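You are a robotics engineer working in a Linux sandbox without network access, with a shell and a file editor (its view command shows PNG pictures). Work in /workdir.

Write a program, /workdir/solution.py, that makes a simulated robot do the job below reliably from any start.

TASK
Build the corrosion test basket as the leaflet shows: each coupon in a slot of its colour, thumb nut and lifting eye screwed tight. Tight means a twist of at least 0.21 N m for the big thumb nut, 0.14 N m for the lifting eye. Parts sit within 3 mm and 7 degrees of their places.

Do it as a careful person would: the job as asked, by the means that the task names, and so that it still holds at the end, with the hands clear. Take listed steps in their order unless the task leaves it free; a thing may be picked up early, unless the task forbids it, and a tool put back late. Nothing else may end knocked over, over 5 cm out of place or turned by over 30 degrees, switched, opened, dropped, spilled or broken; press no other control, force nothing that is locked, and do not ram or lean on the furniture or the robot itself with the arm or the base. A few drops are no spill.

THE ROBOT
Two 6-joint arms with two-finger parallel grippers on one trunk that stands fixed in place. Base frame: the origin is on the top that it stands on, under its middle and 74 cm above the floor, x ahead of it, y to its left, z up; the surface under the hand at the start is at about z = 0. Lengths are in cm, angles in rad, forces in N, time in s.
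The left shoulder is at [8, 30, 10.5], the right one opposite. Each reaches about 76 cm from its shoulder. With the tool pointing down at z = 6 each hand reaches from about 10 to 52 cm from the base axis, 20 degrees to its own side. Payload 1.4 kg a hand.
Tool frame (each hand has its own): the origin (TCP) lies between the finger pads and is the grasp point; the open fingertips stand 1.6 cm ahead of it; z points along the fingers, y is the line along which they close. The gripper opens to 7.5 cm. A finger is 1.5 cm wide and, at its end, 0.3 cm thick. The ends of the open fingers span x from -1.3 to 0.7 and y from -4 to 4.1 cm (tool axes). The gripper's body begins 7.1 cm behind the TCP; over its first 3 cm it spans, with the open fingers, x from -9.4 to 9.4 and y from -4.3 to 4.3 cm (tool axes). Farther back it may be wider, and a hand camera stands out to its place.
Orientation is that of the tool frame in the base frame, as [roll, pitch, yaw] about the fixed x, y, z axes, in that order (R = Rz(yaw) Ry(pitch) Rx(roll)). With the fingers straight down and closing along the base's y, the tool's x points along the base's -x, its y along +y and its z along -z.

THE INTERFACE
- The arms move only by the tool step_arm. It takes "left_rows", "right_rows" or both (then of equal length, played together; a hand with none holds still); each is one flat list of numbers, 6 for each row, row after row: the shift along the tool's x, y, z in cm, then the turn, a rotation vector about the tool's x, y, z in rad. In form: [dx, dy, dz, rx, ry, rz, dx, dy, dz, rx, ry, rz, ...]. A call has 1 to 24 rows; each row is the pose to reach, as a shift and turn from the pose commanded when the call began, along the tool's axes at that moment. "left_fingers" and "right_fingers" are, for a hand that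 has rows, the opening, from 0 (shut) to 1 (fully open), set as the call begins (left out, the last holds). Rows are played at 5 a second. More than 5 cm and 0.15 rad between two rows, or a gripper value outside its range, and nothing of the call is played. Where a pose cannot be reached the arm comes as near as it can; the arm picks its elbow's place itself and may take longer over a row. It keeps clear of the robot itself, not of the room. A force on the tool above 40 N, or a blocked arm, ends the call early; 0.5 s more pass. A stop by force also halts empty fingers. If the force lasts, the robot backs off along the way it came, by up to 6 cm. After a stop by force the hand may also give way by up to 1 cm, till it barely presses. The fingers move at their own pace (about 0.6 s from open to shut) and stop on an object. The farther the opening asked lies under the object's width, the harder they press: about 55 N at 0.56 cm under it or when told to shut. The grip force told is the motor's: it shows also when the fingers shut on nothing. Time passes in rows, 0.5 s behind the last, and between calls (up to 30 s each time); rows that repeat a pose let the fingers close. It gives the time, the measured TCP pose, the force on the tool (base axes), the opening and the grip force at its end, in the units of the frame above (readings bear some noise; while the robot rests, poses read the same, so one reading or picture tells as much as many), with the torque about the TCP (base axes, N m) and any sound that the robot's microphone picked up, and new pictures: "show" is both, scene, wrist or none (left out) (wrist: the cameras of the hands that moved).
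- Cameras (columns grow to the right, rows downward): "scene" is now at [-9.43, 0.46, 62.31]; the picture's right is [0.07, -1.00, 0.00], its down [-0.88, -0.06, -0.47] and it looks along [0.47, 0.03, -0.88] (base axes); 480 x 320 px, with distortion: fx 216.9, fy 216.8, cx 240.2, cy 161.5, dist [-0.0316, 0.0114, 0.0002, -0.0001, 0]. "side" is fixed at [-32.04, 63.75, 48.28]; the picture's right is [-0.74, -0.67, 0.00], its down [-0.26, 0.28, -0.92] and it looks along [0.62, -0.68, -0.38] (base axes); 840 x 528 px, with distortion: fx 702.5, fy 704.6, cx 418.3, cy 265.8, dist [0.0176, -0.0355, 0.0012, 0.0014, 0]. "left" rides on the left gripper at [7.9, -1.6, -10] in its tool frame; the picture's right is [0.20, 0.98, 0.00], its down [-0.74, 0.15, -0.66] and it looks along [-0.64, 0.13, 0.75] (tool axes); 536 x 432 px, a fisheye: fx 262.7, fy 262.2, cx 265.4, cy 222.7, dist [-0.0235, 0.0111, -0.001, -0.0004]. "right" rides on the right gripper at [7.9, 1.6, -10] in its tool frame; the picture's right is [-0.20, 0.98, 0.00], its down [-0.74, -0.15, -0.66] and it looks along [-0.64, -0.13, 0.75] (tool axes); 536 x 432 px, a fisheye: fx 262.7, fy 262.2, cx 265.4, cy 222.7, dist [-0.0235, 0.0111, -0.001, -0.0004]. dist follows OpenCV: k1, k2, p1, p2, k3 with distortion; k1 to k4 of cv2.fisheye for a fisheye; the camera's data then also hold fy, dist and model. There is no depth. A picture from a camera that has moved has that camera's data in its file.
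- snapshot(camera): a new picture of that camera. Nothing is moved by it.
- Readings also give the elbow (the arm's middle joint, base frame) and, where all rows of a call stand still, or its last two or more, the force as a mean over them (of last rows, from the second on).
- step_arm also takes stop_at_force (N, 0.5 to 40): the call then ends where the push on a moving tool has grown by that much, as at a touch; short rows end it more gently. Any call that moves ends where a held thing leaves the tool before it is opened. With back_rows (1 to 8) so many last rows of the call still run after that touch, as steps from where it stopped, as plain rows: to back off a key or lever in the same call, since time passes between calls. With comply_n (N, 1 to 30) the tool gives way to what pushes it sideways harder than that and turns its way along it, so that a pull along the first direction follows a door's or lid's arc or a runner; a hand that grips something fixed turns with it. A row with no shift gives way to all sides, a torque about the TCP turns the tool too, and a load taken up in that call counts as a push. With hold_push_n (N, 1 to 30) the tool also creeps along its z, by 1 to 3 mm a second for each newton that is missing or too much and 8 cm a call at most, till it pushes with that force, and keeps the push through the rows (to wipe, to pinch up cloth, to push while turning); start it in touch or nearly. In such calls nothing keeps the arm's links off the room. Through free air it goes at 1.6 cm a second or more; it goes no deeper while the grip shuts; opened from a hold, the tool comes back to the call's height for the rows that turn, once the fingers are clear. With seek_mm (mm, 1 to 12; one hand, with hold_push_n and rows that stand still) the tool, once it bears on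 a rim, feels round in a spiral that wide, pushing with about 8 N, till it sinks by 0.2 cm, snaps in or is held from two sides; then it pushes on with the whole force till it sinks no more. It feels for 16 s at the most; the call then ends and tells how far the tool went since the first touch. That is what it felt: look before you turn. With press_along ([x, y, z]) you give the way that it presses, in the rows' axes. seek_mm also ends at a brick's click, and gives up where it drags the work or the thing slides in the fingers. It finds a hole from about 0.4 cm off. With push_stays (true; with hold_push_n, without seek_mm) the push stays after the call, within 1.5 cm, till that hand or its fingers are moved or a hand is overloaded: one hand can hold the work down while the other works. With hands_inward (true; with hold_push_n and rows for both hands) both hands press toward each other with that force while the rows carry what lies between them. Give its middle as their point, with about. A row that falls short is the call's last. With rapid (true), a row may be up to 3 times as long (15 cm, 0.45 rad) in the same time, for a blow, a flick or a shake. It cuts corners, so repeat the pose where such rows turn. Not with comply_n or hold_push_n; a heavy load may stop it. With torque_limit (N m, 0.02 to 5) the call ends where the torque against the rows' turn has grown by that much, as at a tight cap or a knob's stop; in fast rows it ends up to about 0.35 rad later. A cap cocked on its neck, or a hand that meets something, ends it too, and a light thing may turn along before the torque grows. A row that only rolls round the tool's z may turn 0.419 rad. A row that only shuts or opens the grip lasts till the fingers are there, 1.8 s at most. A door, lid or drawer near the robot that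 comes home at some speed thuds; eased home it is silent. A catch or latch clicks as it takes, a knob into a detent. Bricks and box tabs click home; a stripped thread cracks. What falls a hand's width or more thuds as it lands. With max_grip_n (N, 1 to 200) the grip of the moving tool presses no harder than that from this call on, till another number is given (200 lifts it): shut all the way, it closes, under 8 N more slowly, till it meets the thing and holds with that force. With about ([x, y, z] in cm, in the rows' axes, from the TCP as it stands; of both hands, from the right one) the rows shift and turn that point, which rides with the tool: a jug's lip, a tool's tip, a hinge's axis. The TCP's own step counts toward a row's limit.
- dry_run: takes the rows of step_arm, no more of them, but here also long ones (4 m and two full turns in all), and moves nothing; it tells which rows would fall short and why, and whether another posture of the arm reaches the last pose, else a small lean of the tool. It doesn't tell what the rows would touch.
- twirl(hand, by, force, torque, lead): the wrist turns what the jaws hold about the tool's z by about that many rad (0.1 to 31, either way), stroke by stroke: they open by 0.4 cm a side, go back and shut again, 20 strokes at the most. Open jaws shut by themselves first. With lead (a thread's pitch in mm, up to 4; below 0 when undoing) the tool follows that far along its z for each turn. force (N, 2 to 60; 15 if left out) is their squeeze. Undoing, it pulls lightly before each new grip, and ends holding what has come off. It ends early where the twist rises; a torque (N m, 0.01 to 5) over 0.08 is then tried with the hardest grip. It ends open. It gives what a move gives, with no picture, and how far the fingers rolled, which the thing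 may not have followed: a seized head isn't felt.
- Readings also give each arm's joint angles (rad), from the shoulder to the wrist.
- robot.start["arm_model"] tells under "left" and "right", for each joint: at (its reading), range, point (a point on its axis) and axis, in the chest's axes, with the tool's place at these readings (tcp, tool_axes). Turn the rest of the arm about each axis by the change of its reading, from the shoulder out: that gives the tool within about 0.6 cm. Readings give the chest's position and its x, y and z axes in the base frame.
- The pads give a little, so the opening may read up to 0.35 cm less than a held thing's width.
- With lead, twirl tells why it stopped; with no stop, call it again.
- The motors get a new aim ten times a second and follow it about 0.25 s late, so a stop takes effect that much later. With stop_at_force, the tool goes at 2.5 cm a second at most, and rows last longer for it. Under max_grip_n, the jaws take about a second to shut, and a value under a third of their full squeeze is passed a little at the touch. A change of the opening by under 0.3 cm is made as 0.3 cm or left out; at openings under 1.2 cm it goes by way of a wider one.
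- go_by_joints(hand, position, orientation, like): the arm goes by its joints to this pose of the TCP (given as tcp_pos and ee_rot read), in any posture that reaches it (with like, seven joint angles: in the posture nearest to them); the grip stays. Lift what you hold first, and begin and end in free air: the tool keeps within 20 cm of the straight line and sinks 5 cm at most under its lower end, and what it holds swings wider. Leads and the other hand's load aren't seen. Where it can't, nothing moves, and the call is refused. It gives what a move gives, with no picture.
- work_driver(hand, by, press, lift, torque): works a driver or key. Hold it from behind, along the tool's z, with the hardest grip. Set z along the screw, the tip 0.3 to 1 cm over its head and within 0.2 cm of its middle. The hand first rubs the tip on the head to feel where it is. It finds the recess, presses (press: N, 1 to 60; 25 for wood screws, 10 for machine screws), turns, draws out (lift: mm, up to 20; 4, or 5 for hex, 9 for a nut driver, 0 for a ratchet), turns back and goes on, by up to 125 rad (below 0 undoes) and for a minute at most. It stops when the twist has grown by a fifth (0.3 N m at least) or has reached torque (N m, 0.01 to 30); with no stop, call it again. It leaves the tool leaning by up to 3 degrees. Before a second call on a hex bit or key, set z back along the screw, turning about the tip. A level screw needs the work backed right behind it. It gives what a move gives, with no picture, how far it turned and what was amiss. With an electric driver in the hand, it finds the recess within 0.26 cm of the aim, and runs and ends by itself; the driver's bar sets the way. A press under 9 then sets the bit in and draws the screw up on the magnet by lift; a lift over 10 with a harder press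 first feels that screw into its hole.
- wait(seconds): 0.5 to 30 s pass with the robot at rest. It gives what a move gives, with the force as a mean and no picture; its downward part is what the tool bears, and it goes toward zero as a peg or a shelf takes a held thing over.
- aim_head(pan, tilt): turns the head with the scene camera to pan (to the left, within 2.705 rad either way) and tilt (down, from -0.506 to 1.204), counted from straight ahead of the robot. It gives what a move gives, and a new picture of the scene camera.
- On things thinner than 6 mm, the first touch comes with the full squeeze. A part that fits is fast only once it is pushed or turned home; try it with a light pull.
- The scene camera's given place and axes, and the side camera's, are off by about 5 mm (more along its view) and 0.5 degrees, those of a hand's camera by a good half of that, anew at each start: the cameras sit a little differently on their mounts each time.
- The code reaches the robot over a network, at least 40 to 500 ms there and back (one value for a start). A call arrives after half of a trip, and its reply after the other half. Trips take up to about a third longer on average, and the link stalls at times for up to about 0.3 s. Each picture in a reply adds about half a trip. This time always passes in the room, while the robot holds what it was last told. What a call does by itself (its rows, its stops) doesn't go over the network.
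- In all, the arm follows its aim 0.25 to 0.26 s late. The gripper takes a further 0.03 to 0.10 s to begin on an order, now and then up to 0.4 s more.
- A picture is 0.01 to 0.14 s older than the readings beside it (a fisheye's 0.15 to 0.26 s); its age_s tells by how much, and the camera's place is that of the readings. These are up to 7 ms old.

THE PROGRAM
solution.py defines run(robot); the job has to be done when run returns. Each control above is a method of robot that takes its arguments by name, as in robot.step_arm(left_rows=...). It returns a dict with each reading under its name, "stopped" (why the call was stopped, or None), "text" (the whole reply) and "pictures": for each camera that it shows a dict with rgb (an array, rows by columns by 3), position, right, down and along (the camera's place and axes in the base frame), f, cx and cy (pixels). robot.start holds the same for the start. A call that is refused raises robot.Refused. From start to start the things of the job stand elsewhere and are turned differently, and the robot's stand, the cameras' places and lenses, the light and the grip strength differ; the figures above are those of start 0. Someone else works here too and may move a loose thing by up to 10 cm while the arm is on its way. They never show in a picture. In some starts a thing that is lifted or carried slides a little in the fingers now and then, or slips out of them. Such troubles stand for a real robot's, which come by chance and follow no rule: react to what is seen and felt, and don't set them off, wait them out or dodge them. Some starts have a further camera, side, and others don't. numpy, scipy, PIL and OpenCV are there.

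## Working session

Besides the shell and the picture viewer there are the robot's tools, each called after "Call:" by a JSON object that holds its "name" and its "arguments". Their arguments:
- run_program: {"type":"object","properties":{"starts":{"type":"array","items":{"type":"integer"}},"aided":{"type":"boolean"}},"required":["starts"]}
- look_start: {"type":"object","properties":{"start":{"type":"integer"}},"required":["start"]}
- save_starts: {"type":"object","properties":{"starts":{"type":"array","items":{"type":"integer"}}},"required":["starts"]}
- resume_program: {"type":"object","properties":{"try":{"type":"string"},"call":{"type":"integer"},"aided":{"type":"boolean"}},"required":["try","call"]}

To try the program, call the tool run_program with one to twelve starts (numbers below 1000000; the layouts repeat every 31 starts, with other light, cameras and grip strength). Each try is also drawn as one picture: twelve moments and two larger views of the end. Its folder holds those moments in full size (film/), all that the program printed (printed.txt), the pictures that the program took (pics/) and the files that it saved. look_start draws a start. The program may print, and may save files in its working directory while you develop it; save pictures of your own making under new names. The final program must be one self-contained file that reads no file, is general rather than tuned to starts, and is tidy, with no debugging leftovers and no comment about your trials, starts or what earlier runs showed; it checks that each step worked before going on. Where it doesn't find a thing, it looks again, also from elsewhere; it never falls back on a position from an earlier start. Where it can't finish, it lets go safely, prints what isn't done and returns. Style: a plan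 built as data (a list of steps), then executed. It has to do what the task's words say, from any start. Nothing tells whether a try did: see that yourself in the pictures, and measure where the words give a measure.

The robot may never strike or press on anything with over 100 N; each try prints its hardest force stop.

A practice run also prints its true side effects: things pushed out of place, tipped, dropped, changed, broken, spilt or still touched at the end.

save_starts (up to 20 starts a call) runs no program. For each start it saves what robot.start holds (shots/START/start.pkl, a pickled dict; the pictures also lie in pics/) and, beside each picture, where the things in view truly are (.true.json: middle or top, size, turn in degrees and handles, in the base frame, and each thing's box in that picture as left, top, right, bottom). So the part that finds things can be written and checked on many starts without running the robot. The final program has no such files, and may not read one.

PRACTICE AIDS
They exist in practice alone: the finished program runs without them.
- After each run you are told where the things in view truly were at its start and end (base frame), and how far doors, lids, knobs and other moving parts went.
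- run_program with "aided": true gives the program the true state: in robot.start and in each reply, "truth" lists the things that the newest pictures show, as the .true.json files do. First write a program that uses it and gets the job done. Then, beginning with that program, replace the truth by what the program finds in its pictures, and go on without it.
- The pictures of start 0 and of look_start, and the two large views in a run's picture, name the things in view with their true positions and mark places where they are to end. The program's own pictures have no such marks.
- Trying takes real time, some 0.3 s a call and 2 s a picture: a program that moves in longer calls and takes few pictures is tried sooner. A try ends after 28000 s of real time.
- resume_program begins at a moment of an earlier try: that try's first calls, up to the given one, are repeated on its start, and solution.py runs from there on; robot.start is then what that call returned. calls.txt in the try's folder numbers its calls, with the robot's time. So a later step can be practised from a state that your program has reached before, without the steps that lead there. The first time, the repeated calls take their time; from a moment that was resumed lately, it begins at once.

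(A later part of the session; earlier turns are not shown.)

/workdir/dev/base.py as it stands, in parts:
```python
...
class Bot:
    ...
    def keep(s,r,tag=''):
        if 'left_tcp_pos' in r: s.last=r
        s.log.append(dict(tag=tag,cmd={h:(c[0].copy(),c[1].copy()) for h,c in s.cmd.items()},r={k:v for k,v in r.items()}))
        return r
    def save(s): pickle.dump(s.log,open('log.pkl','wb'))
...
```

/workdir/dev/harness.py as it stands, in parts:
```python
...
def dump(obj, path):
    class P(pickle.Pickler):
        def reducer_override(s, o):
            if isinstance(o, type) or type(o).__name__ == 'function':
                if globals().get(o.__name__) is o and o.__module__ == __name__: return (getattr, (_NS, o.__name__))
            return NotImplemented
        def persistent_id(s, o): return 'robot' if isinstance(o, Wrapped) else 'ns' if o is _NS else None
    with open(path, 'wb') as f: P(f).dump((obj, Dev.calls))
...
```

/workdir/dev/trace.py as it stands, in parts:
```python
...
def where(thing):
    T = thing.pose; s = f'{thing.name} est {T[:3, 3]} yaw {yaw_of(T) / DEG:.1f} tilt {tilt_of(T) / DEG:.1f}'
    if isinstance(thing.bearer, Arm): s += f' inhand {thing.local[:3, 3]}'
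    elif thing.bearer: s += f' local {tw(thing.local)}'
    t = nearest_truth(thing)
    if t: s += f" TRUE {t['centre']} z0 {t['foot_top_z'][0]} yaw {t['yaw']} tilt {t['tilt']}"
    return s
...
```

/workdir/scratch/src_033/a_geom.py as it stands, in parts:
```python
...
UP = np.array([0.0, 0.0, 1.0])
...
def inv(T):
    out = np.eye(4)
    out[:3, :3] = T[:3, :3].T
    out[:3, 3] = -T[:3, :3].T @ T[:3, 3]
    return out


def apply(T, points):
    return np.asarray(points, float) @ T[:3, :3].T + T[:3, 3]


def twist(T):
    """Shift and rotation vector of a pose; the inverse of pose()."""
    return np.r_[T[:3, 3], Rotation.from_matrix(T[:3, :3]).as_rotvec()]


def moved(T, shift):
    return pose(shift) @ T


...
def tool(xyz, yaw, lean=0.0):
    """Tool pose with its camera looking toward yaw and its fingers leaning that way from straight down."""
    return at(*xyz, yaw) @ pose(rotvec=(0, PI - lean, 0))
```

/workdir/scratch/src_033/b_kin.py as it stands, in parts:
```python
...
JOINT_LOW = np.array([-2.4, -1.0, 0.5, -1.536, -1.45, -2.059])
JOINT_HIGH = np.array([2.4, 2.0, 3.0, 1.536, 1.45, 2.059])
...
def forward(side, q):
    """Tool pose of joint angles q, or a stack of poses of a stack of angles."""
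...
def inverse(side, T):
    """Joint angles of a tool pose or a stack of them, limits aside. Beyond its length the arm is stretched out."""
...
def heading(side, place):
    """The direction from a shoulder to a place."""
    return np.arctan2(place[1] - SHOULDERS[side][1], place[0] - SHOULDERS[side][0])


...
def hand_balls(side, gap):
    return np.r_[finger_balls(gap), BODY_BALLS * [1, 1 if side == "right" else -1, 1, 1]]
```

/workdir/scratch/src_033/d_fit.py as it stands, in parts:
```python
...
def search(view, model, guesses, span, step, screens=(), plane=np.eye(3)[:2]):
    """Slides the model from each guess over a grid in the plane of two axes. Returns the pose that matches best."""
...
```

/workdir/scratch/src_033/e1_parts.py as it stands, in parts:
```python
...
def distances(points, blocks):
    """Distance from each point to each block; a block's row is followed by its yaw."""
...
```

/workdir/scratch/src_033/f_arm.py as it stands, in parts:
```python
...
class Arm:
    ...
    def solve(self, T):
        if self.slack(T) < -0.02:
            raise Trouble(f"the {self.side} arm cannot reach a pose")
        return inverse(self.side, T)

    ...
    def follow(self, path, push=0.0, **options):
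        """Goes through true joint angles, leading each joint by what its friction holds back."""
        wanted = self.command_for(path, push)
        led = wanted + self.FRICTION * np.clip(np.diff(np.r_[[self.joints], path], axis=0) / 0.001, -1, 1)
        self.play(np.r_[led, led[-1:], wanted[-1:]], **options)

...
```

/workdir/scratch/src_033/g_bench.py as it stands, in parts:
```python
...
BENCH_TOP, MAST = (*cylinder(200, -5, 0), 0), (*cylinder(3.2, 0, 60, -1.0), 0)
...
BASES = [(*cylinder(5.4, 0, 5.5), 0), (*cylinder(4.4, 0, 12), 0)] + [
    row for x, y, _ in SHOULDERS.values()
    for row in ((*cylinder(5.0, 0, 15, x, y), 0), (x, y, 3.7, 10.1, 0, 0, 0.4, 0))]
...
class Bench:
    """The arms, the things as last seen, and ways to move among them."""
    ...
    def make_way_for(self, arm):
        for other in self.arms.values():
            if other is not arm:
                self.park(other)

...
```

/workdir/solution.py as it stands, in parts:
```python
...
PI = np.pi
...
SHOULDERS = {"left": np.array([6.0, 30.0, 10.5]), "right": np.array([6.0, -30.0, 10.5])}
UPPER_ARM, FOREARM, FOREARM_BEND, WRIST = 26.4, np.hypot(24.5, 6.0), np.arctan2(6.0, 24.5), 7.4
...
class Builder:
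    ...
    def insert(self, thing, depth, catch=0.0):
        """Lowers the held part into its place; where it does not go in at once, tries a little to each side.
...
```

```bash
cd /workdir; ls runs/033_start130 runs/033_start130/film | head -40; ls runs/033_start130/pics | tail -12; cat dev/res.py; cat dev/x.py; cat dev/r1.py
```

```text
runs/033_start130:
calls.txt
film
film.png
fits
log.txt
pics
printed.txt
sees
solution.py
states

runs/033_start130/film:
00_0s.png
01_29s.png
02_71s.png
03_131s.png
04_183s.png
05_251s.png
06_333s.png
07_408s.png
08_448s.png
09_517s.png
10_536s.png
11_554s.png
250_scene.json
250_scene.png
260_scene.json
260_scene.png
264_scene.json
264_scene.png
268_scene.json
268_scene.png
272_scene.json
272_scene.png
276_scene.json
276_scene.png
def resume(robot, path):
    robot = Wrapped(robot); b = load_state(path, robot)
    for t in b.things.values(): t.edges, t.shape = KINDS[t.kind]
    b.plan = PLAN
    return robot, b
def run(robot):
    robot, b = resume(robot, '/workdir/runs/030_start112/states/483.pkl')
    step = PLAN[18]; b.fetch(step); thing = b.things['eye']; arm = thing.bearer
    seat, base = thing.target
    def height(goal): return apply(inv(goal), thing.pose[:3, 3])[2]
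    def rub(goal, h, load, r):
        T = goal @ at(0, 0, h) @ inv(thing.local)
        arm.load -= load
        arm.follow([arm.solve(moved(T, s)) for s in [polar(r, i * PI / 3) for i in range(12)] + [AXIS]])
        arm.load += load
        return height(goal)
    b.take_aim(thing, .7)
    print('tool z', arm.pose[:3, 2])
    for rep in range(2):
        b.take_aim(thing, .7)
        for dy in (.3, .15, 0, -.15, -.3):
            row = ''
            for dx in (-.3, -.15, 0, .15, .3):
                goal = moved(base.pose @ seat, (dx, dy, 0))
                b.enter(arm, thing, goal, .7); z0 = height(goal)
                z1 = rub(goal, -.3, 0, .12) if rep == 0 else rub(goal, 0.0, 2.0, .15)
                row += f' {z0:5.2f}>{z1:5.2f}'
                b.push_to(arm, thing, goal, 1.6, .6)
            print(row)
        robot.snapshot(camera=arm.side); print(where(thing), where(base))
def evaluate(robot):
    robot.snapshot(camera='scene')
    if not Dev.truth: return 'no truth'
    F = true_pose('foot'); out = []
    def rel(t): return apply(inv(F), [*t['centre'][:2], t['foot_top_z'][0]])
    for n, z in (('carrier', 1.5), ('sleeve', 5.1), ('keeper', 9.1), ('washer', 11.5), ('nut', 12.0), ('eye', 13.6)):
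        t = Dev.truth[TRUE_NAMES[n]][0]; d = rel(t) - [0, 0, z]
        if norm(d) > .2 or t['tilt'] > 3: out.append(f"{n} off {d} tilt {t['tilt']}")
    for n in ('copper coupon', 'brass coupon', 'steel coupon', 'guard rod'):
        for t in Dev.truth[n]:
            p = rel(t); a = np.arctan2(p[1], p[0]) / DEG % 360
            if abs(norm(p[:2]) - (4.6 if n[0] == 'g' else 3.6)) > .3 or abs(p[2] - 1.9) > .15 or t['tilt'] > 5: out.append(f"{n} at {p} tilt {t['tilt']}")
            log(n, p, round(a), t['tilt'])
    return '; '.join(out) or 'ALL IN PLACE'
def go_on(robot, b, first):
    try:
        for step in PLAN[first:]:
            save_state(b, f'{PLAN.index(step)} {step.action} {step.part}')
            b.perform(step)
        b.perform(CLEAR_HANDS); save_state(b, 'end')
        e = evaluate(robot); log('EVAL', e); print(e)
    except Exception as e: log(traceback.format_exc()); print('FAIL', step.action, step.part, repr(e))
    print('t', Dev.t, 'calls', Dev.calls)
def run(robot):
    robot = Wrapped(robot); go_on(robot, Builder(robot, PLAN), 0)
```

View /workdir/runs/033_start130/film/09_517s.png

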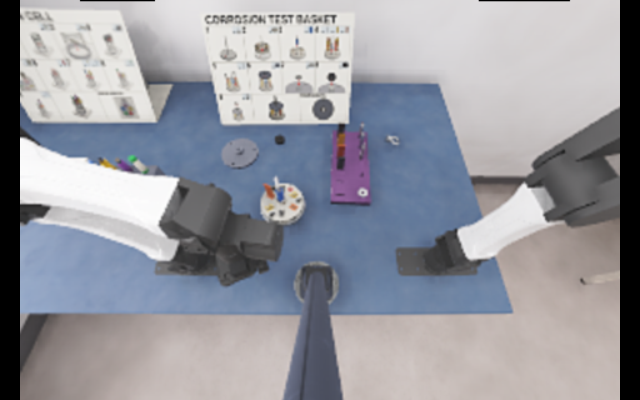

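```bash
cd /workdir; grep -ah "would meet" runs/0[23]*/log.txt | sed 's/.*| //' | sed 's/row [0-9]*/row N/g; s/short by.*//' | sort | uniq -c; grep -a -B6 "would meet" runs/033_start13[36]/log.txt | grep -a "go \|would meet\|pick " | cut -c1-200
```

```text
      5 left hand out of reach, approached as far as the arm can: row N (row N: the arm would meet the other arm; 
     18 left hand out of reach, approached as far as the arm can: row N (row N: the arm would meet the robot's body; 
     14 right hand out of reach, approached as far as the arm can: row N (row N: the arm would meet the other arm; 
     18 right hand out of reach, approached as far as the arm can: row N (row N: the arm would meet the robot's body; 
runs/033_start133/log.txt-[  48  143.7] ..pick carrier grip(2.2 right w2.4 lean -25/25 to foot)
runs/033_start133/log.txt:[  56  171.4]   ! step_arm None | right hand out of reach, approached as far as the arm can: row 4 (row 4: the arm would meet the robot's body; short by 0.8 cm and 0.0 rad)
runs/033_start133/log.txt-[  59  174.5] ..pick carrier grip(2.2 left w2.4 lean -25/25 to foot)
runs/033_start133/log.txt:[  67  203.4]   ! step_arm None | left hand out of reach, approached as far as the arm can: row 4 (row 4: the arm would meet the robot's body; short by 0.9 cm and 0.0 rad)
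runs/033_start133/log.txt-[  70  206.5] ..pick carrier grip(2.1 left w2.4 lean -25/25 to foot)
runs/033_start133/log.txt:[  71  211.5]   ! step_arm None | left hand out of reach, approached as far as the arm can: row 20 (row 20: the arm would meet the robot's body; short by 0.2 cm and 0.087 rad
runs/033_start136/log.txt-[ 447  851.8] ..pick eye grip(1.7 right w3.1 lean 85/85 to foot)
runs/033_start136/log.txt:[ 449  859.7]   ! step_arm None | right hand out of reach, approached as far as the arm can: row 5 (row 5: the arm would meet the robot's body; short by 0.7 cm and 0.0 rad)
runs/033_start136/log.txt-[ 452  862.9] ..pick eye grip(1.6 left w3.1 lean 80/100 to foot)
runs/033_start136/log.txt:[ 460  893.7]   ! step_arm None | left hand out of reach, approached as far as the arm can: row 2 (row 2: the arm would meet the robot's body; short by 1.2 cm and 0.017 rad)
runs/033_start136/log.txt-[ 463  896.7] ..pick eye grip(1.3 right w3.1 lean 80/80 to foot)
runs/033_start136/log.txt:[ 469  926.2]   ! step_arm None | right hand out of reach, approached as far as the arm can: row 8 (row 8: the arm would meet the robot's body; short by 0.8 cm and 0.0 rad)
runs/033_start136/log.txt:[ 481  962.0]   ! step_arm None | left hand out of reach, approached as far as the arm can: row 4 (row 4: the arm would meet the robot's body; short by 1.0 cm and 0.0 rad)
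```

```bash
cd /workdir; cat tools/build.sh; cat > dev/x.py <<'E'
def run(robot):
    b = Bench(robot)
    arm = b.arms['right']
    back = inv(forward('right', arm.read))
    def dry(poses):
        flat = [float(x) for T in poses for x in twist(back @ T)]
        return robot.dry_run(right_rows=flat)
    for x, y in ((10, -15), (14, 0), (6, 12)):
        h = heading('right', (x, y))
        r = dry([tool((25, -15, 14), 0.5, 0.2)] + [tool((x, y, z), h, 0) for z in (14, 10, 8, 6, 4, 2, 0.5, 14)])
        print({k: v for k, v in r.items() if k not in ('pictures',)})
E
tools/build.sh dev/x.py; cat src/a_geom.py
```

```text
#!/bin/bash
# build.sh [dev files...]
cd /workdir; python3 - <<'PY'
import glob
open('solution.py', 'w').write('\n\n\n'.join(open(p).read().strip('\n') for p in sorted(glob.glob('src/*.py'))) + '\n')
PY
if [ $# -gt 0 ]; then cat dev/harness.py "$@" >> solution.py; fi
python3 -c "import ast;ast.parse(open('/workdir/solution.py').read())"
"""Builds the corrosion test basket.

The job is the list PLAN at the end of this file; a Builder carries out its steps and checks each one. Things are found
by their colours and measured by fitting their edges in the hands' pictures, from which the arms' errors are learnt too.
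"""

import cv2
import numpy as np
from scipy.spatial import ConvexHull
from scipy.spatial.transform import Rotation

# ---------------------------------------------------------------- geometry
# Lengths are in cm, angles in rad; a pose is a 4 x 4 matrix.

PI = np.pi
DEG = PI / 180
UP = np.array([0.0, 0.0, 1.0])


def pose(xyz=(0, 0, 0), rotvec=(0, 0, 0)):
    T = np.eye(4)
    T[:3, :3] = cv2.Rodrigues(np.array(rotvec, float))[0]
    T[:3, 3] = xyz
    return T


def at(x, y, z=0.0, yaw=0.0):
    return pose((x, y, z), (0, 0, yaw))


def inv(T):
    out = np.eye(4)
    out[:3, :3] = T[:3, :3].T
    out[:3, 3] = -T[:3, :3].T @ T[:3, 3]
    return out


def apply(T, points):
    return np.asarray(points, float) @ T[:3, :3].T + T[:3, 3]


def twist(T):
    """Shift and rotation vector of a pose; the inverse of pose()."""
    return np.r_[T[:3, 3], Rotation.from_matrix(T[:3, :3]).as_rotvec()]


def moved(T, shift):
    return pose(shift) @ T


def between(A, B, share):
    step = twist(inv(A) @ B) * share
    return A @ pose(step[:3], step[3:])


def yaw_of(T):
    return np.arctan2(T[1, 0], T[0, 0])


def closing_yaw(T):
    """The yaw of a tool pose, told by the line along which its fingers close."""
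    return np.arctan2(-T[0, 1], T[1, 1])


def tilt_of(T):
    return np.arccos(np.clip(T[2, 2], -1, 1))


def wrap(angle, period=2 * PI):
    return (angle + period / 2) % period - period / 2


def polar(radius, angle, z=0.0):
    return np.array([radius * np.cos(angle), radius * np.sin(angle), z])


def norm(v):
    return float(np.linalg.norm(v))


def end_for_end(height):
    """The turn that swaps the ends of something upright."""
    return pose(height * UP, (0, PI, 0))


def tool(xyz, yaw, lean=0.0):
    """Tool pose with its camera looking toward yaw and its fingers leaning that way from straight down."""
    return at(*xyz, yaw) @ pose(rotvec=(0, PI - lean, 0))
```

Call:
{"name": "run_program", "arguments": {"starts": [0]}}

```text
start 0: the program ran to its end; ended at 0 s after 3 calls; force stops 0; side effects: none; picture: runs/034_start0/film.png
truly, at the start (base frame, cm): basket foot middle [16.5, 8.7, 7.4], turned 83.0 degrees; slotted carrier middle [27.5, 26.7, 1.8], turned 87.0 degrees; keeper disc middle [41.9, 24.7, 1.2], turned -100.0 degrees; copper coupon middle [23.0, -13.3, 3.9], turned -89.0 degrees; brass coupon middle [39.8, -12.9, 3.9], turned -89.0 degrees; steel coupon middle [31.4, -13.1, 3.9], turned -89.0 degrees; copper coupon middle [35.6, -13.0, 3.9], turned -89.0 degrees; brass coupon middle [27.2, -13.2, 3.9], turned -89.0 degrees; steel coupon middle [44.0, -12.8, 3.9], turned -89.0 degrees; guard rod middle [35.8, -19.2, 4.5], turned -89.0 degrees; guard rod middle [40.0, -19.1, 4.5], turned -89.0 degrees; guard rod middle [44.2, -19.0, 4.5], turned -89.0 degrees; spacer sleeve middle [23.6, -25.2, 2.0], turned 103.0 degrees; thick washer middle [23.2, -19.5, 3.1], turned -89.0 degrees; big thumb nut middle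 [39.6, -28.3, 0.7], turned 125.0 degrees; lifting eye middle [28.5, 1.8, 0.8], turned -168.0 degrees
truly, at the end (base frame, cm): basket foot middle [16.5, 8.7, 7.4], turned 83.0 degrees; slotted carrier middle [27.5, 26.7, 1.8], turned 87.0 degrees; keeper disc middle [41.9, 24.7, 1.2], turned -100.0 degrees; copper coupon middle [23.0, -13.3, 3.9], turned -89.0 degrees; brass coupon middle [39.8, -12.9, 3.9], turned -89.0 degrees; steel coupon middle [31.4, -13.1, 3.9], turned -89.0 degrees; copper coupon middle [35.6, -13.0, 3.9], turned -89.0 degrees; brass coupon middle [27.2, -13.2, 3.9], turned -89.0 degrees; steel coupon middle [44.0, -12.8, 3.9], turned -89.0 degrees; guard rod middle [35.8, -19.2, 4.5], turned -89.0 degrees; guard rod middle [40.0, -19.1, 4.5], turned -89.0 degrees; guard rod middle [44.2, -19.0, 4.5], turned -89.0 degrees; spacer sleeve middle [23.6, -25.2, 2.0], turned 103.0 degrees; thick washer middle [23.2, -19.5, 3.1], turned -89.0 degrees; big thumb nut middle [39.6, -28.3, 0.7], turned 125.0 degrees; lifting eye middle [28.5, 1.8, 0.8], turned -168.0 degrees
{'stopped': None, 'text': "right hand would fall short: row 6, 7, 8 (row 6: the arm would meet the robot's body; short by 0.4 cm and 0.0 rad; another posture of the arm reaches the last pose)", 'right hand would fall short': "row 6, 7, 8 (row 6: the arm would meet the robot's body; short by 0.4 cm and 0.0 rad; another posture of the arm reaches the last pose)"}
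{'stopped': None, 'text': 'every row is in reach', 'every row is in reach': ''}
{'stopped': None, 'text': 'right hand would fall short: row 2, 3, 9 (row 2: joint 4 at its end (1 is at the shoulder); short by 5.2 cm and 0.175 rad; no clear posture reaches the last pose from here; it does with the tool turned by [0.192, 0.192, 0.0] rad about the base axes)', 'right hand would fall short': 'row 2, 3, 9 (row 2: joint 4 at its end (1 is at the shoulder); short by 5.2 cm and 0.175 rad; no clear posture reaches the last pose from here; it does with the tool turned by [0.192, 0.192, 0.0] rad about the base axes)'}
```

```bash
cd /workdir; cat > dev/x.py <<'E'
import re, pickle
def run(robot):
    b = Bench(robot)
    out = []
    for side in ('right', 'left'):
        arm = b.arms[side]
        b.make_way_for(arm)
        arm.follow([arm.solve(tool((30, -20 if side == 'right' else 20, 24), 0, 0.7))], opening=0); arm.parked = False
        back = inv(forward(side, arm.aim))
        print(side)
        ys = np.arange(-26, 26.1, 2)
        print('    ' + ''.join(f'{y:5.0f}' for y in ys))
        for x in np.arange(18, 1, -2):
            row = f'{x:3.0f} '
            for y in ys:
                h = heading(side, (x, y))
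                poses = [tool((x, y, z), h, 0.0) for z in (11, 9, 7, 5, 3, 1.7)]
                q = inverse(side, np.array(poses))
                if (np.minimum(q - JOINT_LOW, JOINT_HIGH - q).min(-1) < 0.0).any():
                    row += '    ?'; continue
                flat = [float(v) for T in [tool((22, y * .5, 12), h * .5, 0.1)] + poses for v in twist(back @ T)]
                try: t = robot.dry_run(**{side + '_rows': flat})['text']
                except robot.Refused as e: row += '    R'; print(e); continue
                m = re.search(r"\(row (\d+): (.*?); short by ([\d.]+)", t)
                out.append((side, x, y, t))
                if not m: row += '    .'
                elif 'body' in m.group(2) and int(m.group(1)) > 1: row += f'{(11, 9, 7, 5, 3, 1.7)[int(m.group(1)) - 2] + float(m.group(3)):5.1f}'
                else: row += '    ' + m.group(2)[0]
            print(row)
    pickle.dump(out, open('out.pkl', 'wb'))
E
tools/build.sh dev/x.py
```

```text
(no output)
```

Call:
{"name": "run_program", "arguments": {"starts": [0], "aided": true}}

```text
start 0: the program ran to its end; ended at 54 s after 336 calls; force stops 0; side effects: none; picture: runs/035_start0/film.png
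truly, at the start (base frame, cm): basket foot middle [16.5, 8.7, 7.4], turned 83.0 degrees; slotted carrier middle [27.5, 26.7, 1.8], turned 87.0 degrees; keeper disc middle [41.9, 24.7, 1.2], turned -100.0 degrees; copper coupon middle [23.0, -13.3, 3.9], turned -89.0 degrees; brass coupon middle [39.8, -12.9, 3.9], turned -89.0 degrees; steel coupon middle [31.4, -13.1, 3.9], turned -89.0 degrees; copper coupon middle [35.6, -13.0, 3.9], turned -89.0 degrees; brass coupon middle [27.2, -13.2, 3.9], turned -89.0 degrees; steel coupon middle [44.0, -12.8, 3.9], turned -89.0 degrees; guard rod middle [35.8, -19.2, 4.5], turned -89.0 degrees; guard rod middle [40.0, -19.1, 4.5], turned -89.0 degrees; guard rod middle [44.2, -19.0, 4.5], turned -89.0 degrees; spacer sleeve middle [23.6, -25.2, 2.0], turned 103.0 degrees; thick washer middle [23.2, -19.5, 3.1], turned -89.0 degrees; big thumb nut middle [39.6, -28.3, 0.7], turned 125.0 degrees; lifting eye middle [28.5, 1.8, 0.8], turned -168.0 degrees
truly, at the end (base frame, cm): basket foot middle [16.5, 8.7, 7.4], turned 83.0 degrees; slotted carrier middle [27.5, 26.7, 1.8], turned 87.0 degrees; keeper disc middle [41.9, 24.7, 1.2], turned -100.0 degrees; copper coupon middle [23.0, -13.3, 3.9], turned -89.0 degrees; brass coupon middle [39.8, -12.9, 3.9], turned -89.0 degrees; steel coupon middle [31.4, -13.1, 3.9], turned -89.0 degrees; copper coupon middle [35.6, -13.0, 3.9], turned -89.0 degrees; brass coupon middle [27.2, -13.2, 3.9], turned -89.0 degrees; steel coupon middle [44.0, -12.8, 3.9], turned -89.0 degrees; guard rod middle [35.8, -19.2, 4.5], turned -89.0 degrees; guard rod middle [40.0, -19.1, 4.5], turned -89.0 degrees; guard rod middle [44.2, -19.0, 4.5], turned -89.0 degrees; spacer sleeve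 middle [23.6, -25.2, 2.0], turned 103.0 degrees; thick washer middle [23.2, -19.5, 3.1], turned -89.0 degrees; big thumb nut middle [39.6, -28.3, 0.7], turned 125.0 degrees; lifting eye middle [28.5, 1.8, 0.8], turned -168.0 degrees
 4.1    .    .    .    .    .    .    .    .    .    .    .    .    .    ?    ?    ?    ?    ?    ?    ?    ?    ?
 14  11.5 10.7  9.2  7.9  6.3  2.6    .    .    .    .    .    .    .    .    .    .    .    .    ?    ?    ?    ?    ?    ?    ?    ?    ?
 12  12.3 11.7 10.6  8.7  7.2  5.1    .    .    .    .    .    .    .    .    .    .    .    .    ?    ?    ?    ?    ?    ?    ?    ?    ?
 10  13.7 13.1 11.6  9.9  8.0  6.1    .    .    .    .    .    .    .    .    .    .    .    .    .    ?    ?    ?    ?    ?    ?    ?    ?
  8  16.7 15.1 13.0 10.3  8.3  6.5  2.9    .    .    .    .    .    .    .    .    .    .    .    .    ?    ?    ?    ?    ?    ?    ?    ?
  6     ? 16.2 14.4 10.6  8.4  6.6  3.4    .  3.3  3.8  3.8  3.8  4.1  4.3  3.8    .    .    .    .    ?    ?    ?    ?    ?    ?    ?    ?
  4  16.9 16.3 14.8 10.2  8.2  6.5  2.9  4.0  9.0 10.8  9.1  9.1  8.9  8.4  7.4  6.6    .    .    .    ?    ?    ?    ?    ?    ?    ?    ?
  2  17.3 16.8 14.8  9.5  7.9  6.1  9.0  9.9 13.0 13.2 12.6 12.4 12.2 12.1 11.5  6.7  3.8  6.1  5.3    ?    ?    ?    ?    ?    ?    ?    ?
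left
      -26  -24  -22  -20  -18  -16  -14  -12  -10   -8   -6   -4   -2    0    2    4    6    8   10   12   14   16   18   20   22   24   26
 18     ?    ?    ?    ?    ?    ?    ?    ?    ?    .    .    .    .    .    .    .    .    .    .    .    .    .    .  4.4  6.4  7.4  8.1
 16     ?    ?    ?    ?    ?    ?    ?    ?    ?    .    .    .    .    .    .    .    .    .    .    .    .    .  4.3  6.6  8.0  8.9 10.0
 14     ?    ?    ?    ?    ?    ?    ?    ?    ?    .    .    .    .    .    .    .    .    .    .    .    .  3.1  6.3  7.9  9.2 10.8 11.5
 12     ?    ?    ?    ?    ?    ?    ?    ?    ?    .    .    .    .    .    .    .    .    .    .    .    .  5.2  7.4  8.8 10.7 11.9 12.4
 10     ?    ?    ?    ?    ?    ?    ?    ?    .    .    .    .    .    .    .    .    .    .    .    .    .  6.2  8.1  9.9 11.8 13.2 13.8
  8     ?    ?    ?    ?    ?    ?    ?    ?    .    .    .    .    .    .    .    .    .    .    .    .  2.5  6.6  8.3 10.5 13.2 15.3 16.7
  6     ?    ?    ?    ?    ?    ?    ?    ?    .    .    .    .  3.8  4.3  4.3  3.8  3.8  3.6  3.3    .  2.8  6.6  8.5 10.6 14.5 16.3    ?
  4     ?    ?    ?    ?    ?    ?    ?    ?    .    .    .  6.6  7.4  8.4  8.9  9.0  9.4 10.8  8.3  4.1  2.4  6.5  8.2 10.1 14.9 16.5 16.9
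  2     ?    ?    ?    ?    ?    ?    ?    ?  5.3  6.1  2.7  6.8 11.5 12.1 12.2 12.4 12.6 13.2 12.7  9.7  9.3  5.9  7.8  9.5 15.1 16.7 17.2
```

```bash
cd /workdir; cat > dev/x.py <<'E'
import re, pickle
def run(robot):
    b = Bench(robot); rng = np.random.default_rng(1)
    out = []
    for side, gap in (('right', 3.8), ('left', 7.5)):
        arm = b.arms[side]; s = 1 if side == 'left' else -1
        b.make_way_for(arm)
        arm.follow([arm.solve(tool((30, 20 * s, 24), 0, 0.7))], opening=gap); arm.parked = False
        back = inv(forward(side, arm.aim)); n = 0
        balls = hand_balls(side, gap)
        while n < 450:
            x, y, z = rng.uniform(2, 22), s * rng.uniform(-22, 40), rng.uniform(1.5, 10)
            h = heading(side, (x, y))
            if abs(h) > 1.9: continue
            T = tool((x, y, z), h + rng.uniform(-1.8, 1.8), rng.uniform(-0.5, 0.8))
            poses = [moved(T, r * UP) for r in (6, 3, 0)]
            q = inverse(side, np.array(poses))
            if (np.minimum(q - JOINT_LOW, JOINT_HIGH - q).min(-1) < 0.02).any(): continue
            room = (distances(apply(T, balls[:, :3]), np.array(BASES + [MAST])).min(1) - balls[:, 3]).min()
            if room < 0 or (room > 4 and not (x < 11 and s * y < 0)): continue
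            flat = [float(v) for P in [tool((22, y * .5, 12), h * .5, 0.1)] + poses for v in twist(back @ P)]
            try: t = robot.dry_run(**{side + '_rows': flat})['text']
            except robot.Refused as e: continue
            out.append((side, gap, poses, t)); n += 1
    pickle.dump(out, open('out.pkl', 'wb'))
E
tools/build.sh dev/x.py
```

```text
(no output)
```

Call:
{"name": "run_program", "arguments": {"starts": [0], "aided": true}}

```text
start 0: the program ran to its end; ended at 119 s after 904 calls; force stops 0; side effects: none; picture: runs/036_start0/film.png
truly, at the start (base frame, cm): basket foot middle [16.5, 8.7, 7.4], turned 83.0 degrees; slotted carrier middle [27.5, 26.7, 1.8], turned 87.0 degrees; keeper disc middle [41.9, 24.7, 1.2], turned -100.0 degrees; copper coupon middle [23.0, -13.3, 3.9], turned -89.0 degrees; brass coupon middle [39.8, -12.9, 3.9], turned -89.0 degrees; steel coupon middle [31.4, -13.1, 3.9], turned -89.0 degrees; copper coupon middle [35.6, -13.0, 3.9], turned -89.0 degrees; brass coupon middle [27.2, -13.2, 3.9], turned -89.0 degrees; steel coupon middle [44.0, -12.8, 3.9], turned -89.0 degrees; guard rod middle [35.8, -19.2, 4.5], turned -89.0 degrees; guard rod middle [40.0, -19.1, 4.5], turned -89.0 degrees; guard rod middle [44.2, -19.0, 4.5], turned -89.0 degrees; spacer sleeve middle [23.6, -25.2, 2.0], turned 103.0 degrees; thick washer middle [23.2, -19.5, 3.1], turned -89.0 degrees; big thumb nut middle [39.6, -28.3, 0.7], turned 125.0 degrees; lifting eye middle [28.5, 1.8, 0.8], turned -168.0 degrees
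truly, at the end (base frame, cm): basket foot middle [16.5, 8.7, 7.4], turned 83.0 degrees; slotted carrier middle [27.5, 26.7, 1.8], turned 87.0 degrees; keeper disc middle [41.9, 24.7, 1.2], turned -100.0 degrees; copper coupon middle [23.0, -13.3, 3.9], turned -89.0 degrees; brass coupon middle [39.8, -12.9, 3.9], turned -89.0 degrees; steel coupon middle [31.4, -13.1, 3.9], turned -89.0 degrees; copper coupon middle [35.6, -13.0, 3.9], turned -89.0 degrees; brass coupon middle [27.2, -13.2, 3.9], turned -89.0 degrees; steel coupon middle [44.0, -12.8, 3.9], turned -89.0 degrees; guard rod middle [35.8, -19.2, 4.5], turned -89.0 degrees; guard rod middle [40.0, -19.1, 4.5], turned -89.0 degrees; guard rod middle [44.2, -19.0, 4.5], turned -89.0 degrees; spacer sleeve middle [23.6, -25.2, 2.0], turned 103.0 degrees; thick washer middle [23.2, -19.5, 3.1], turned -89.0 degrees; big thumb nut middle [39.6, -28.3, 0.7], turned 125.0 degrees; lifting eye middle [28.5, 1.8, 0.8], turned -168.0 degrees
```

```bash
cd /workdir; tools/build.sh; cp solution.py scratch/sol.py; cat > scratch/keep.py <<'E'
import pickle,re,sys
sys.path.insert(0,'scratch')
from sol import *
import sol
out=pickle.load(open('runs/036_start0/out.pkl','rb'))
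import collections
print(collections.Counter(re.sub(r'[\d.]+','N',(re.search(r"\(row \d+: (.*?);",t) or [0,'ok'])[1]) for *_,t in out))
rows=[]
def links(side,q):
    turn,sh,el,wr=q[:4]; fore=sh+el-FOREARM_BEND; pitch=sh+el+wr-PI
    P=lambda o,u: SHOULDERS[side]+[o*np.cos(turn),o*np.sin(turn),u]
    e=(2+UPPER_ARM*np.sin(sh),UPPER_ARM*np.cos(sh)); w=(e[0]+FOREARM*np.sin(fore),e[1]+FOREARM*np.cos(fore)); w2=(w[0]-WRIST*np.sin(pitch),w[1]-WRIST*np.cos(pitch))
    return np.r_[np.linspace(P(2,0),P(*e),12),np.linspace(P(*e),P(*w),12),np.linspace(P(*w),P(*w2),4)]
for side,gap,poses,t in out:
    bad=[int(x) for x in re.findall(r'\d+',t.split('(')[0])] if 'short' in t else []
    if 1 in bad or ('short' in t and 'body' not in t): continue
    balls=hand_balls(side,gap)
    for k,T in enumerate(poses):
        if any(b<k+2 for b in bad): break
        p=apply(T,balls[:,:3]); d=distances(p,np.array(BASES+[MAST]))-balls[:,3:4]
        own=2 if side=='left' else 4; oth=6-own
        L=links(side,inverse(side,T))
        m=re.search(r'short by ([\d.]+)',t)
        rows.append([k+2 in bad,d[:,0].min(),d[:,1].min(),d[:,6].min(),d[:,own].min(),d[:,own+1].min(),d[:,oth].min(),d[:,oth+1].min(),np.hypot(L[:,0]+1,L[:,1]).min(),float(m.group(1)) if k+2 in bad else 0,*T[:3,3],*balls[d.min(1).argmin(),:3],gap])
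R=np.array(rows); np.save('scratch/keep.npy',R)
names='mastfoot mastmid mast own ownplate other otherplate linkmast'.split()
print(len(R),R[:,0].sum())
for i,n in enumerate(names):
    others=np.delete(R[:,1:9]-[0,0,0,0,0,0,0,3],i,1)
    sel=others.min(1)>=R[:,1+i]-(3 if i==7 else 0)
    print(n,' '.join(f"{lo:g}:{int(R[s,0].sum())}/{s.sum()}" for lo in np.arange(0,10,.5) for s in [sel&(R[:,1+i]>=lo)&(R[:,1+i]<lo+.5)] if s.any()))
np.set_printoptions(precision=1,suppress=True,linewidth=200)
B=R[R[:,0]>0]; B=B[np.argsort(-B[:,1:8].min(1))]; print(B[:40,1:])
E
python3 scratch/keep.py
```

```text
Counter({'ok': 704, "the arm would meet the robot's body": 179, 'joint N at its end (N is at the shoulder)': 15, 'the arm would meet the other arm': 1, 'joint N, N at its end (N is at the shoulder)': 1})
2504 179.0
mastfoot 0:1/8 0.5:0/8 1:0/7 1.5:0/9 2:0/9 2.5:0/7 3:0/8 3.5:0/9 4:0/5 4.5:0/1 5:0/1 5.5:0/2 6:0/1 6.5:0/1 7:0/1
mastmid 0:0/39 0.5:1/54 1:1/52 1.5:1/56 2:1/71 2.5:1/59 3:0/81 3.5:0/73 4:0/38 4.5:0/24 5:0/17 5.5:0/12 6:0/7 6.5:0/4 7:0/1 7.5:0/1
mast 0:0/51 0.5:3/48 1:1/72 1.5:0/82 2:0/84 2.5:0/55 3:1/52 3.5:0/47 4:0/28 4.5:0/29 5:0/17 5.5:0/14 6:0/3 6.5:0/3 7:0/4
own 0:33/59 0.5:30/66 1:21/80 1.5:21/109 2:10/94 2.5:14/127 3:6/119 3.5:3/111 4:0/54 4.5:0/28 5:0/36 5.5:0/29 6:0/16 6.5:0/13 7:0/3 7.5:0/9 8:0/2 8.5:0/2
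ownplate 0.5:1/2 1:2/2 1.5:0/1 2:3/7 2.5:1/7 3:1/3 3.5:0/9 4:0/3 6:0/1
other 0:3/9 0.5:3/5 1:1/7 1.5:5/13 2:1/15 2.5:1/13 3:0/20 3.5:0/16 4:0/15 4.5:0/12 5:0/8 5.5:0/6 6:0/6 6.5:0/2 7:0/2
otherplate 1.5:2/3 2:1/2 2.5:0/2 3:0/1 3.5:0/5 4:0/2 4.5:0/3 5:0/1 5.5:0/2
linkmast 0:0/3 0.5:1/5 1:0/2 1.5:1/7 2.5:1/7 3:1/6 3.5:0/9 4:0/3 4.5:0/8 5:1/8 5.5:0/9 6:0/4 6.5:0/9 7.5:0/3 8:0/1 9:0/3
[[  9.5   8.5   9.7   3.9   4.8  34.1  31.3  18.3   1.    4.5 -17.2   6.7  -0.4  -3.8  -8.3   3.8]
 [  7.1   6.    7.6   3.7   4.4  31.9  29.7  17.2   0.9   6.6  15.5   6.4  -0.5   5.1  -5.6   7.5]
 [ 32.5  32.2  33.3   3.6   8.8  56.8  53.8  23.2   9.8  17.6 -37.7   7.9  -0.4   3.8  -8.3   3.8]
 [  7.2   5.5   7.    3.4   3.5  33.2  29.9  16.2   2.    2.9 -18.2   5.5  -0.4  -3.8  -8.3   3.8]
 [  8.    8.    5.5   3.4   4.8  32.2  28.5  13.8   0.6  13.8  19.9   6.8  -0.5  -5.1  -5.6   7.5]
 [  4.5   4.2   3.3   4.4   4.6  32.5  29.4  10.5   1.   10.5 -18.4   6.6  -4.4   0.  -22.    3.8]
 [ 33.8  33.   32.3   3.2  10.   58.6  57.5  23.8   9.1  10.1 -39.5  12.    0.5  -2.    1.4   3.8]
 [ 11.5  10.8  12.2   3.2   5.1  36.4  32.7  22.3   0.6   5.7 -18.9   7.1  -0.5  -3.2  -5.6   3.8]
 [ 10.7  10.5  12.3   3.2   4.7  36.4  32.6  24.5   0.9   9.4  17.9   6.7  -0.5   5.1  -5.6   7.5]
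 [  5.4   4.5   5.4   3.7   3.1  33.3  30.   17.6   1.9   4.6  14.8   4.9   0.5  -3.9   1.4   7.5]
 [ 11.5   8.2   9.3   3.    7.5  34.2  32.6  19.5   0.7   9.6 -19.6   9.5   8.6   1.8 -10.9   3.8]
 [  9.5   9.9  11.8   2.9   4.4  33.1  29.8  21.4   0.6  16.6  13.2   4.6   8.6  -1.8 -10.9   7.5]
 [  9.9   8.8  10.2  35.1  30.9   2.9   5.   10.    0.6   4.1  17.9   7.   -4.5  -3.2  -5.6   3.8]
 [ 33.1  33.9  34.2   2.8   6.   60.5  58.   30.6  12.9  11.   39.6   8.    0.5   3.9   1.4   7.5]
 [  6.    4.6   6.   34.1  30.6   2.8   4.3   0.6   0.6   3.1 -15.9   6.3  -9.6  -4.7  -5.5   7.5]
 [  3.9   4.    2.9  32.6  29.5   2.8   3.4   5.4   2.1   9.5 -16.3   5.4  -9.6  -4.7  -5.5   7.5]
 [ 15.4  16.3  17.5   2.8   3.9  38.7  34.8  25.8   1.3  21.7 -16.4   2.2   8.6   1.8 -10.9   3.8]
 [ 32.9  31.9  31.2   2.8   8.8  59.3  57.4  26.5   6.6   9.9 -39.2  10.8   0.5   2.    1.4   3.8]
 [  8.9   9.1  10.3   2.7   4.3  35.3  31.3  18.6   1.3  14.1  21.8   6.3   0.5  -3.9   1.4   7.5]
 [  4.1   4.5   5.6   2.7   4.8  34.1  29.8  12.6   0.7   8.3  16.8   6.8  -0.5  -5.1  -5.6   7.5]
 [ 24.3  23.5  24.6   2.7   9.2  47.6  44.7  30.8   0.8  14.6 -28.2  10.4   0.5   2.    1.4   3.8]
 [  6.2   6.1   7.3   2.7   4.2  36.   31.7  15.1   1.4   4.1  18.4   6.3   0.5  -3.9   1.4   7.5]
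 [  6.6   2.6   3.9   4.    3.7  31.1  28.9  17.7   0.9   7.1  14.7   5.3  -9.6   4.7  -5.5   7.5]
 [  7.6   6.9   7.9   2.6   5.1  36.9  33.1  14.4   0.5   6.5 -19.6   7.1  -0.5   3.2  -5.6   3.8]
 [ 11.6  10.8  12.2   2.6   4.4  36.2  33.2  20.9   1.2   6.4 -19.    6.4  -0.4  -3.8  -8.3   3.8]
 [  7.    6.6   7.8   3.1   2.6  35.1  31.   18.9   0.5  12.   16.4   3.9   0.5   3.9   1.4   7.5]
 [  7.4   8.3   9.8   2.6   2.7  33.6  29.1  18.    2.2  15.1  19.5   3.   -0.5  -5.1  -5.6   7.5]
 [  9.7   8.9   9.9   2.5   4.8  36.1  34.4  18.3   0.4   6.4 -16.7   6.6  -0.4  -3.8  -8.3   3.8]
 [ 10.8  10.5  12.1   2.5   4.2  35.4  31.1  22.4   1.4   8.6  19.6   6.1   0.5   3.9   1.4   7.5]
 [ 10.1   6.4   7.3   2.5   5.2  34.1  32.5  20.6   0.4  10.4  16.8   7.3  -2.5  -5.1  -5.6   7.5]
 [  7.8   6.8   8.4   2.5   4.1  33.3  30.3  18.1   1.5   5.6  16.8   6.2  -0.5   5.1  -5.6   7.5]
 [ 10.1   8.9  10.    2.5   4.8  34.7  32.5  18.3   0.7   4.5 -17.8   6.9  -0.4  -3.8  -8.3   3.8]
 [  8.2   9.2  10.9  36.   31.2   2.4   4.1   8.9   0.6  18.2 -16.6   3.   -9.6   4.7  -5.5   7.5]
 [  9.4   9.7  11.4   3.    2.3  34.4  29.8  21.2   3.2   8.4  19.    4.2   0.5   3.9   1.4   7.5]
 [ 22.2  22.7  24.5   2.3   5.   47.3  42.8  27.    1.3  18.6  34.5   2.7  -0.5   5.1  -5.6   7.5]
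 [ 30.3  30.1  31.4   2.2   6.8  55.9  52.5  26.4   7.9  14.3 -36.5   7.8  -0.4   3.8  -8.3   3.8]
 [  5.1   2.2   3.4   5.7   6.8  31.8  28.6  11.    4.1   5.5  14.2   8.6  -4.5   5.1  -5.6   7.5]
 [ 24.7  23.4  23.7   2.2  11.   46.6  45.3  28.4   4.9  18.1 -26.6  10.8  -0.5   3.2  -5.6   3.8]
 [  5.5   5.9   6.2  34.4  30.7   3.9   2.2   6.6   0.4   7.9  15.4   2.   -0.3   2.    1.4   3.8]
 [ 25.7  25.9  27.7   2.2   2.3  51.6  47.4  20.3   0.5  14.7  38.9   4.1  -0.4   3.8  -8.3   7.5]]
```

```bash
cd /workdir; cat > scratch/keep2.py <<'E'
import pickle,re,sys
sys.path.insert(0,'scratch')
from sol import *
from scipy.optimize import minimize
out=pickle.load(open('runs/036_start0/out.pkl','rb'))
D=[]
for side,gap,poses,t in out:
    bad=[int(x) for x in re.findall(r'\d+',t.split('(')[0])] if 'short' in t else []
    if 1 in bad or ('short' in t and 'body' not in t): continue
    for k,T in enumerate(poses):
        if any(b<k+2 for b in bad): break
        m=re.search(r'short by ([\d.]+)',t); sh=float(m.group(1)) if k+2 in bad else 0
        if k==0 and sh>0: continue
        D.append((k+2 in bad,sh,T,gap,side))
y=np.array([d[0] for d in D]); Ts=np.array([d[2] for d in D]); sh=np.array([d[1] for d in D])
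print(len(y),y.sum())
B=np.array([hand_balls(d[4],d[3]) for d in D])
P=np.einsum('nij,nkj->nki',Ts[:,:3,:3],B[:,:,:3])+Ts[:,None,:3,3]; P[...,1]=np.abs(P[...,1])
def score(p,P,rad):
    L,z0,r2,h,r1,x0=p
    d2=np.sqrt((P[...,0]-x0)**2+np.maximum(np.abs(P[...,1]-30)-L,0)**2+(P[...,2]-z0)**2)-r2
    d1=np.sqrt((P[...,0]-6)**2+(P[...,1]-30)**2+np.maximum(P[...,2]-h,0)**2)-r1
    return (np.minimum(d1,d2)-rad).min(1)
def loss(s): return np.mean(np.logaddexp(0,np.where(y,s,-s)/0.3))
best=None
for p0 in ([10,0,5,10,5,6],[0,2,12,10,5,6],[5,3,8,8,6,6]):
    r=minimize(lambda p:loss(score(p,P,B[...,3])),p0,method='Nelder-Mead',options=dict(maxiter=1500)); s=score(r.x,P,B[...,3])
    print(r.x.round(2),r.fun,'miss',(y&(s>0)).sum(),'false',(~y&(s<0)).sum())
# few spheres on the hand
def score2(p):
    C=np.array([[p[6],0,p[7]],[p[9],0,p[10]],[p[12],0,p[13]]]); rad=np.array([p[8],p[11],p[14]])
    Q=np.einsum('nij,kj->nki',Ts[:,:3,:3],C)+Ts[:,None,:3,3]; Q[...,1]=np.abs(Q[...,1])
    return score(p[:6],Q,rad)
for p0 in ([10,0,4,10,5,6,0,0,2,-4,-8,6,8,-11,2],[0,2,10,10,5,6,0,-2,3,-4.4,-10,6,8,-11,2]):
    r=minimize(lambda p:loss(score2(p)),p0,method='Powell'); s=score2(r.x)
    print(r.x.round(2),r.fun,'miss',(y&(s>0)).sum(),'false',(~y&(s<0)).sum())
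E
python3 scratch/keep2.py
```

```text
2455 130
[ 6.03  0.    6.98 11.04  6.    5.26] 0.0914595742329794 miss 41 false 23
[ 0.03 -4.66 14.37 11.3   5.85  1.9 ] 0.11949673314657844 miss 50 false 31
[ 7.38  1.86  5.01 11.03  6.    6.03] 0.0872710288299909 miss 42 false 20
[  8.21   3.69   4.19  10.99   6.49   6.34  -0.92  -2.23   3.43  -3.8
  -9.     6.21  10.51 -10.65  -0.46] 0.1472147257003898 miss 57 false 46
[  2.36   2.81   9.29  -9.11   5.     5.43  -1.27  -3.85   3.95  -4.62
 -12.37   6.47  13.76  -6.57  -4.21] 0.1750944546144963 miss 57 false 53
```

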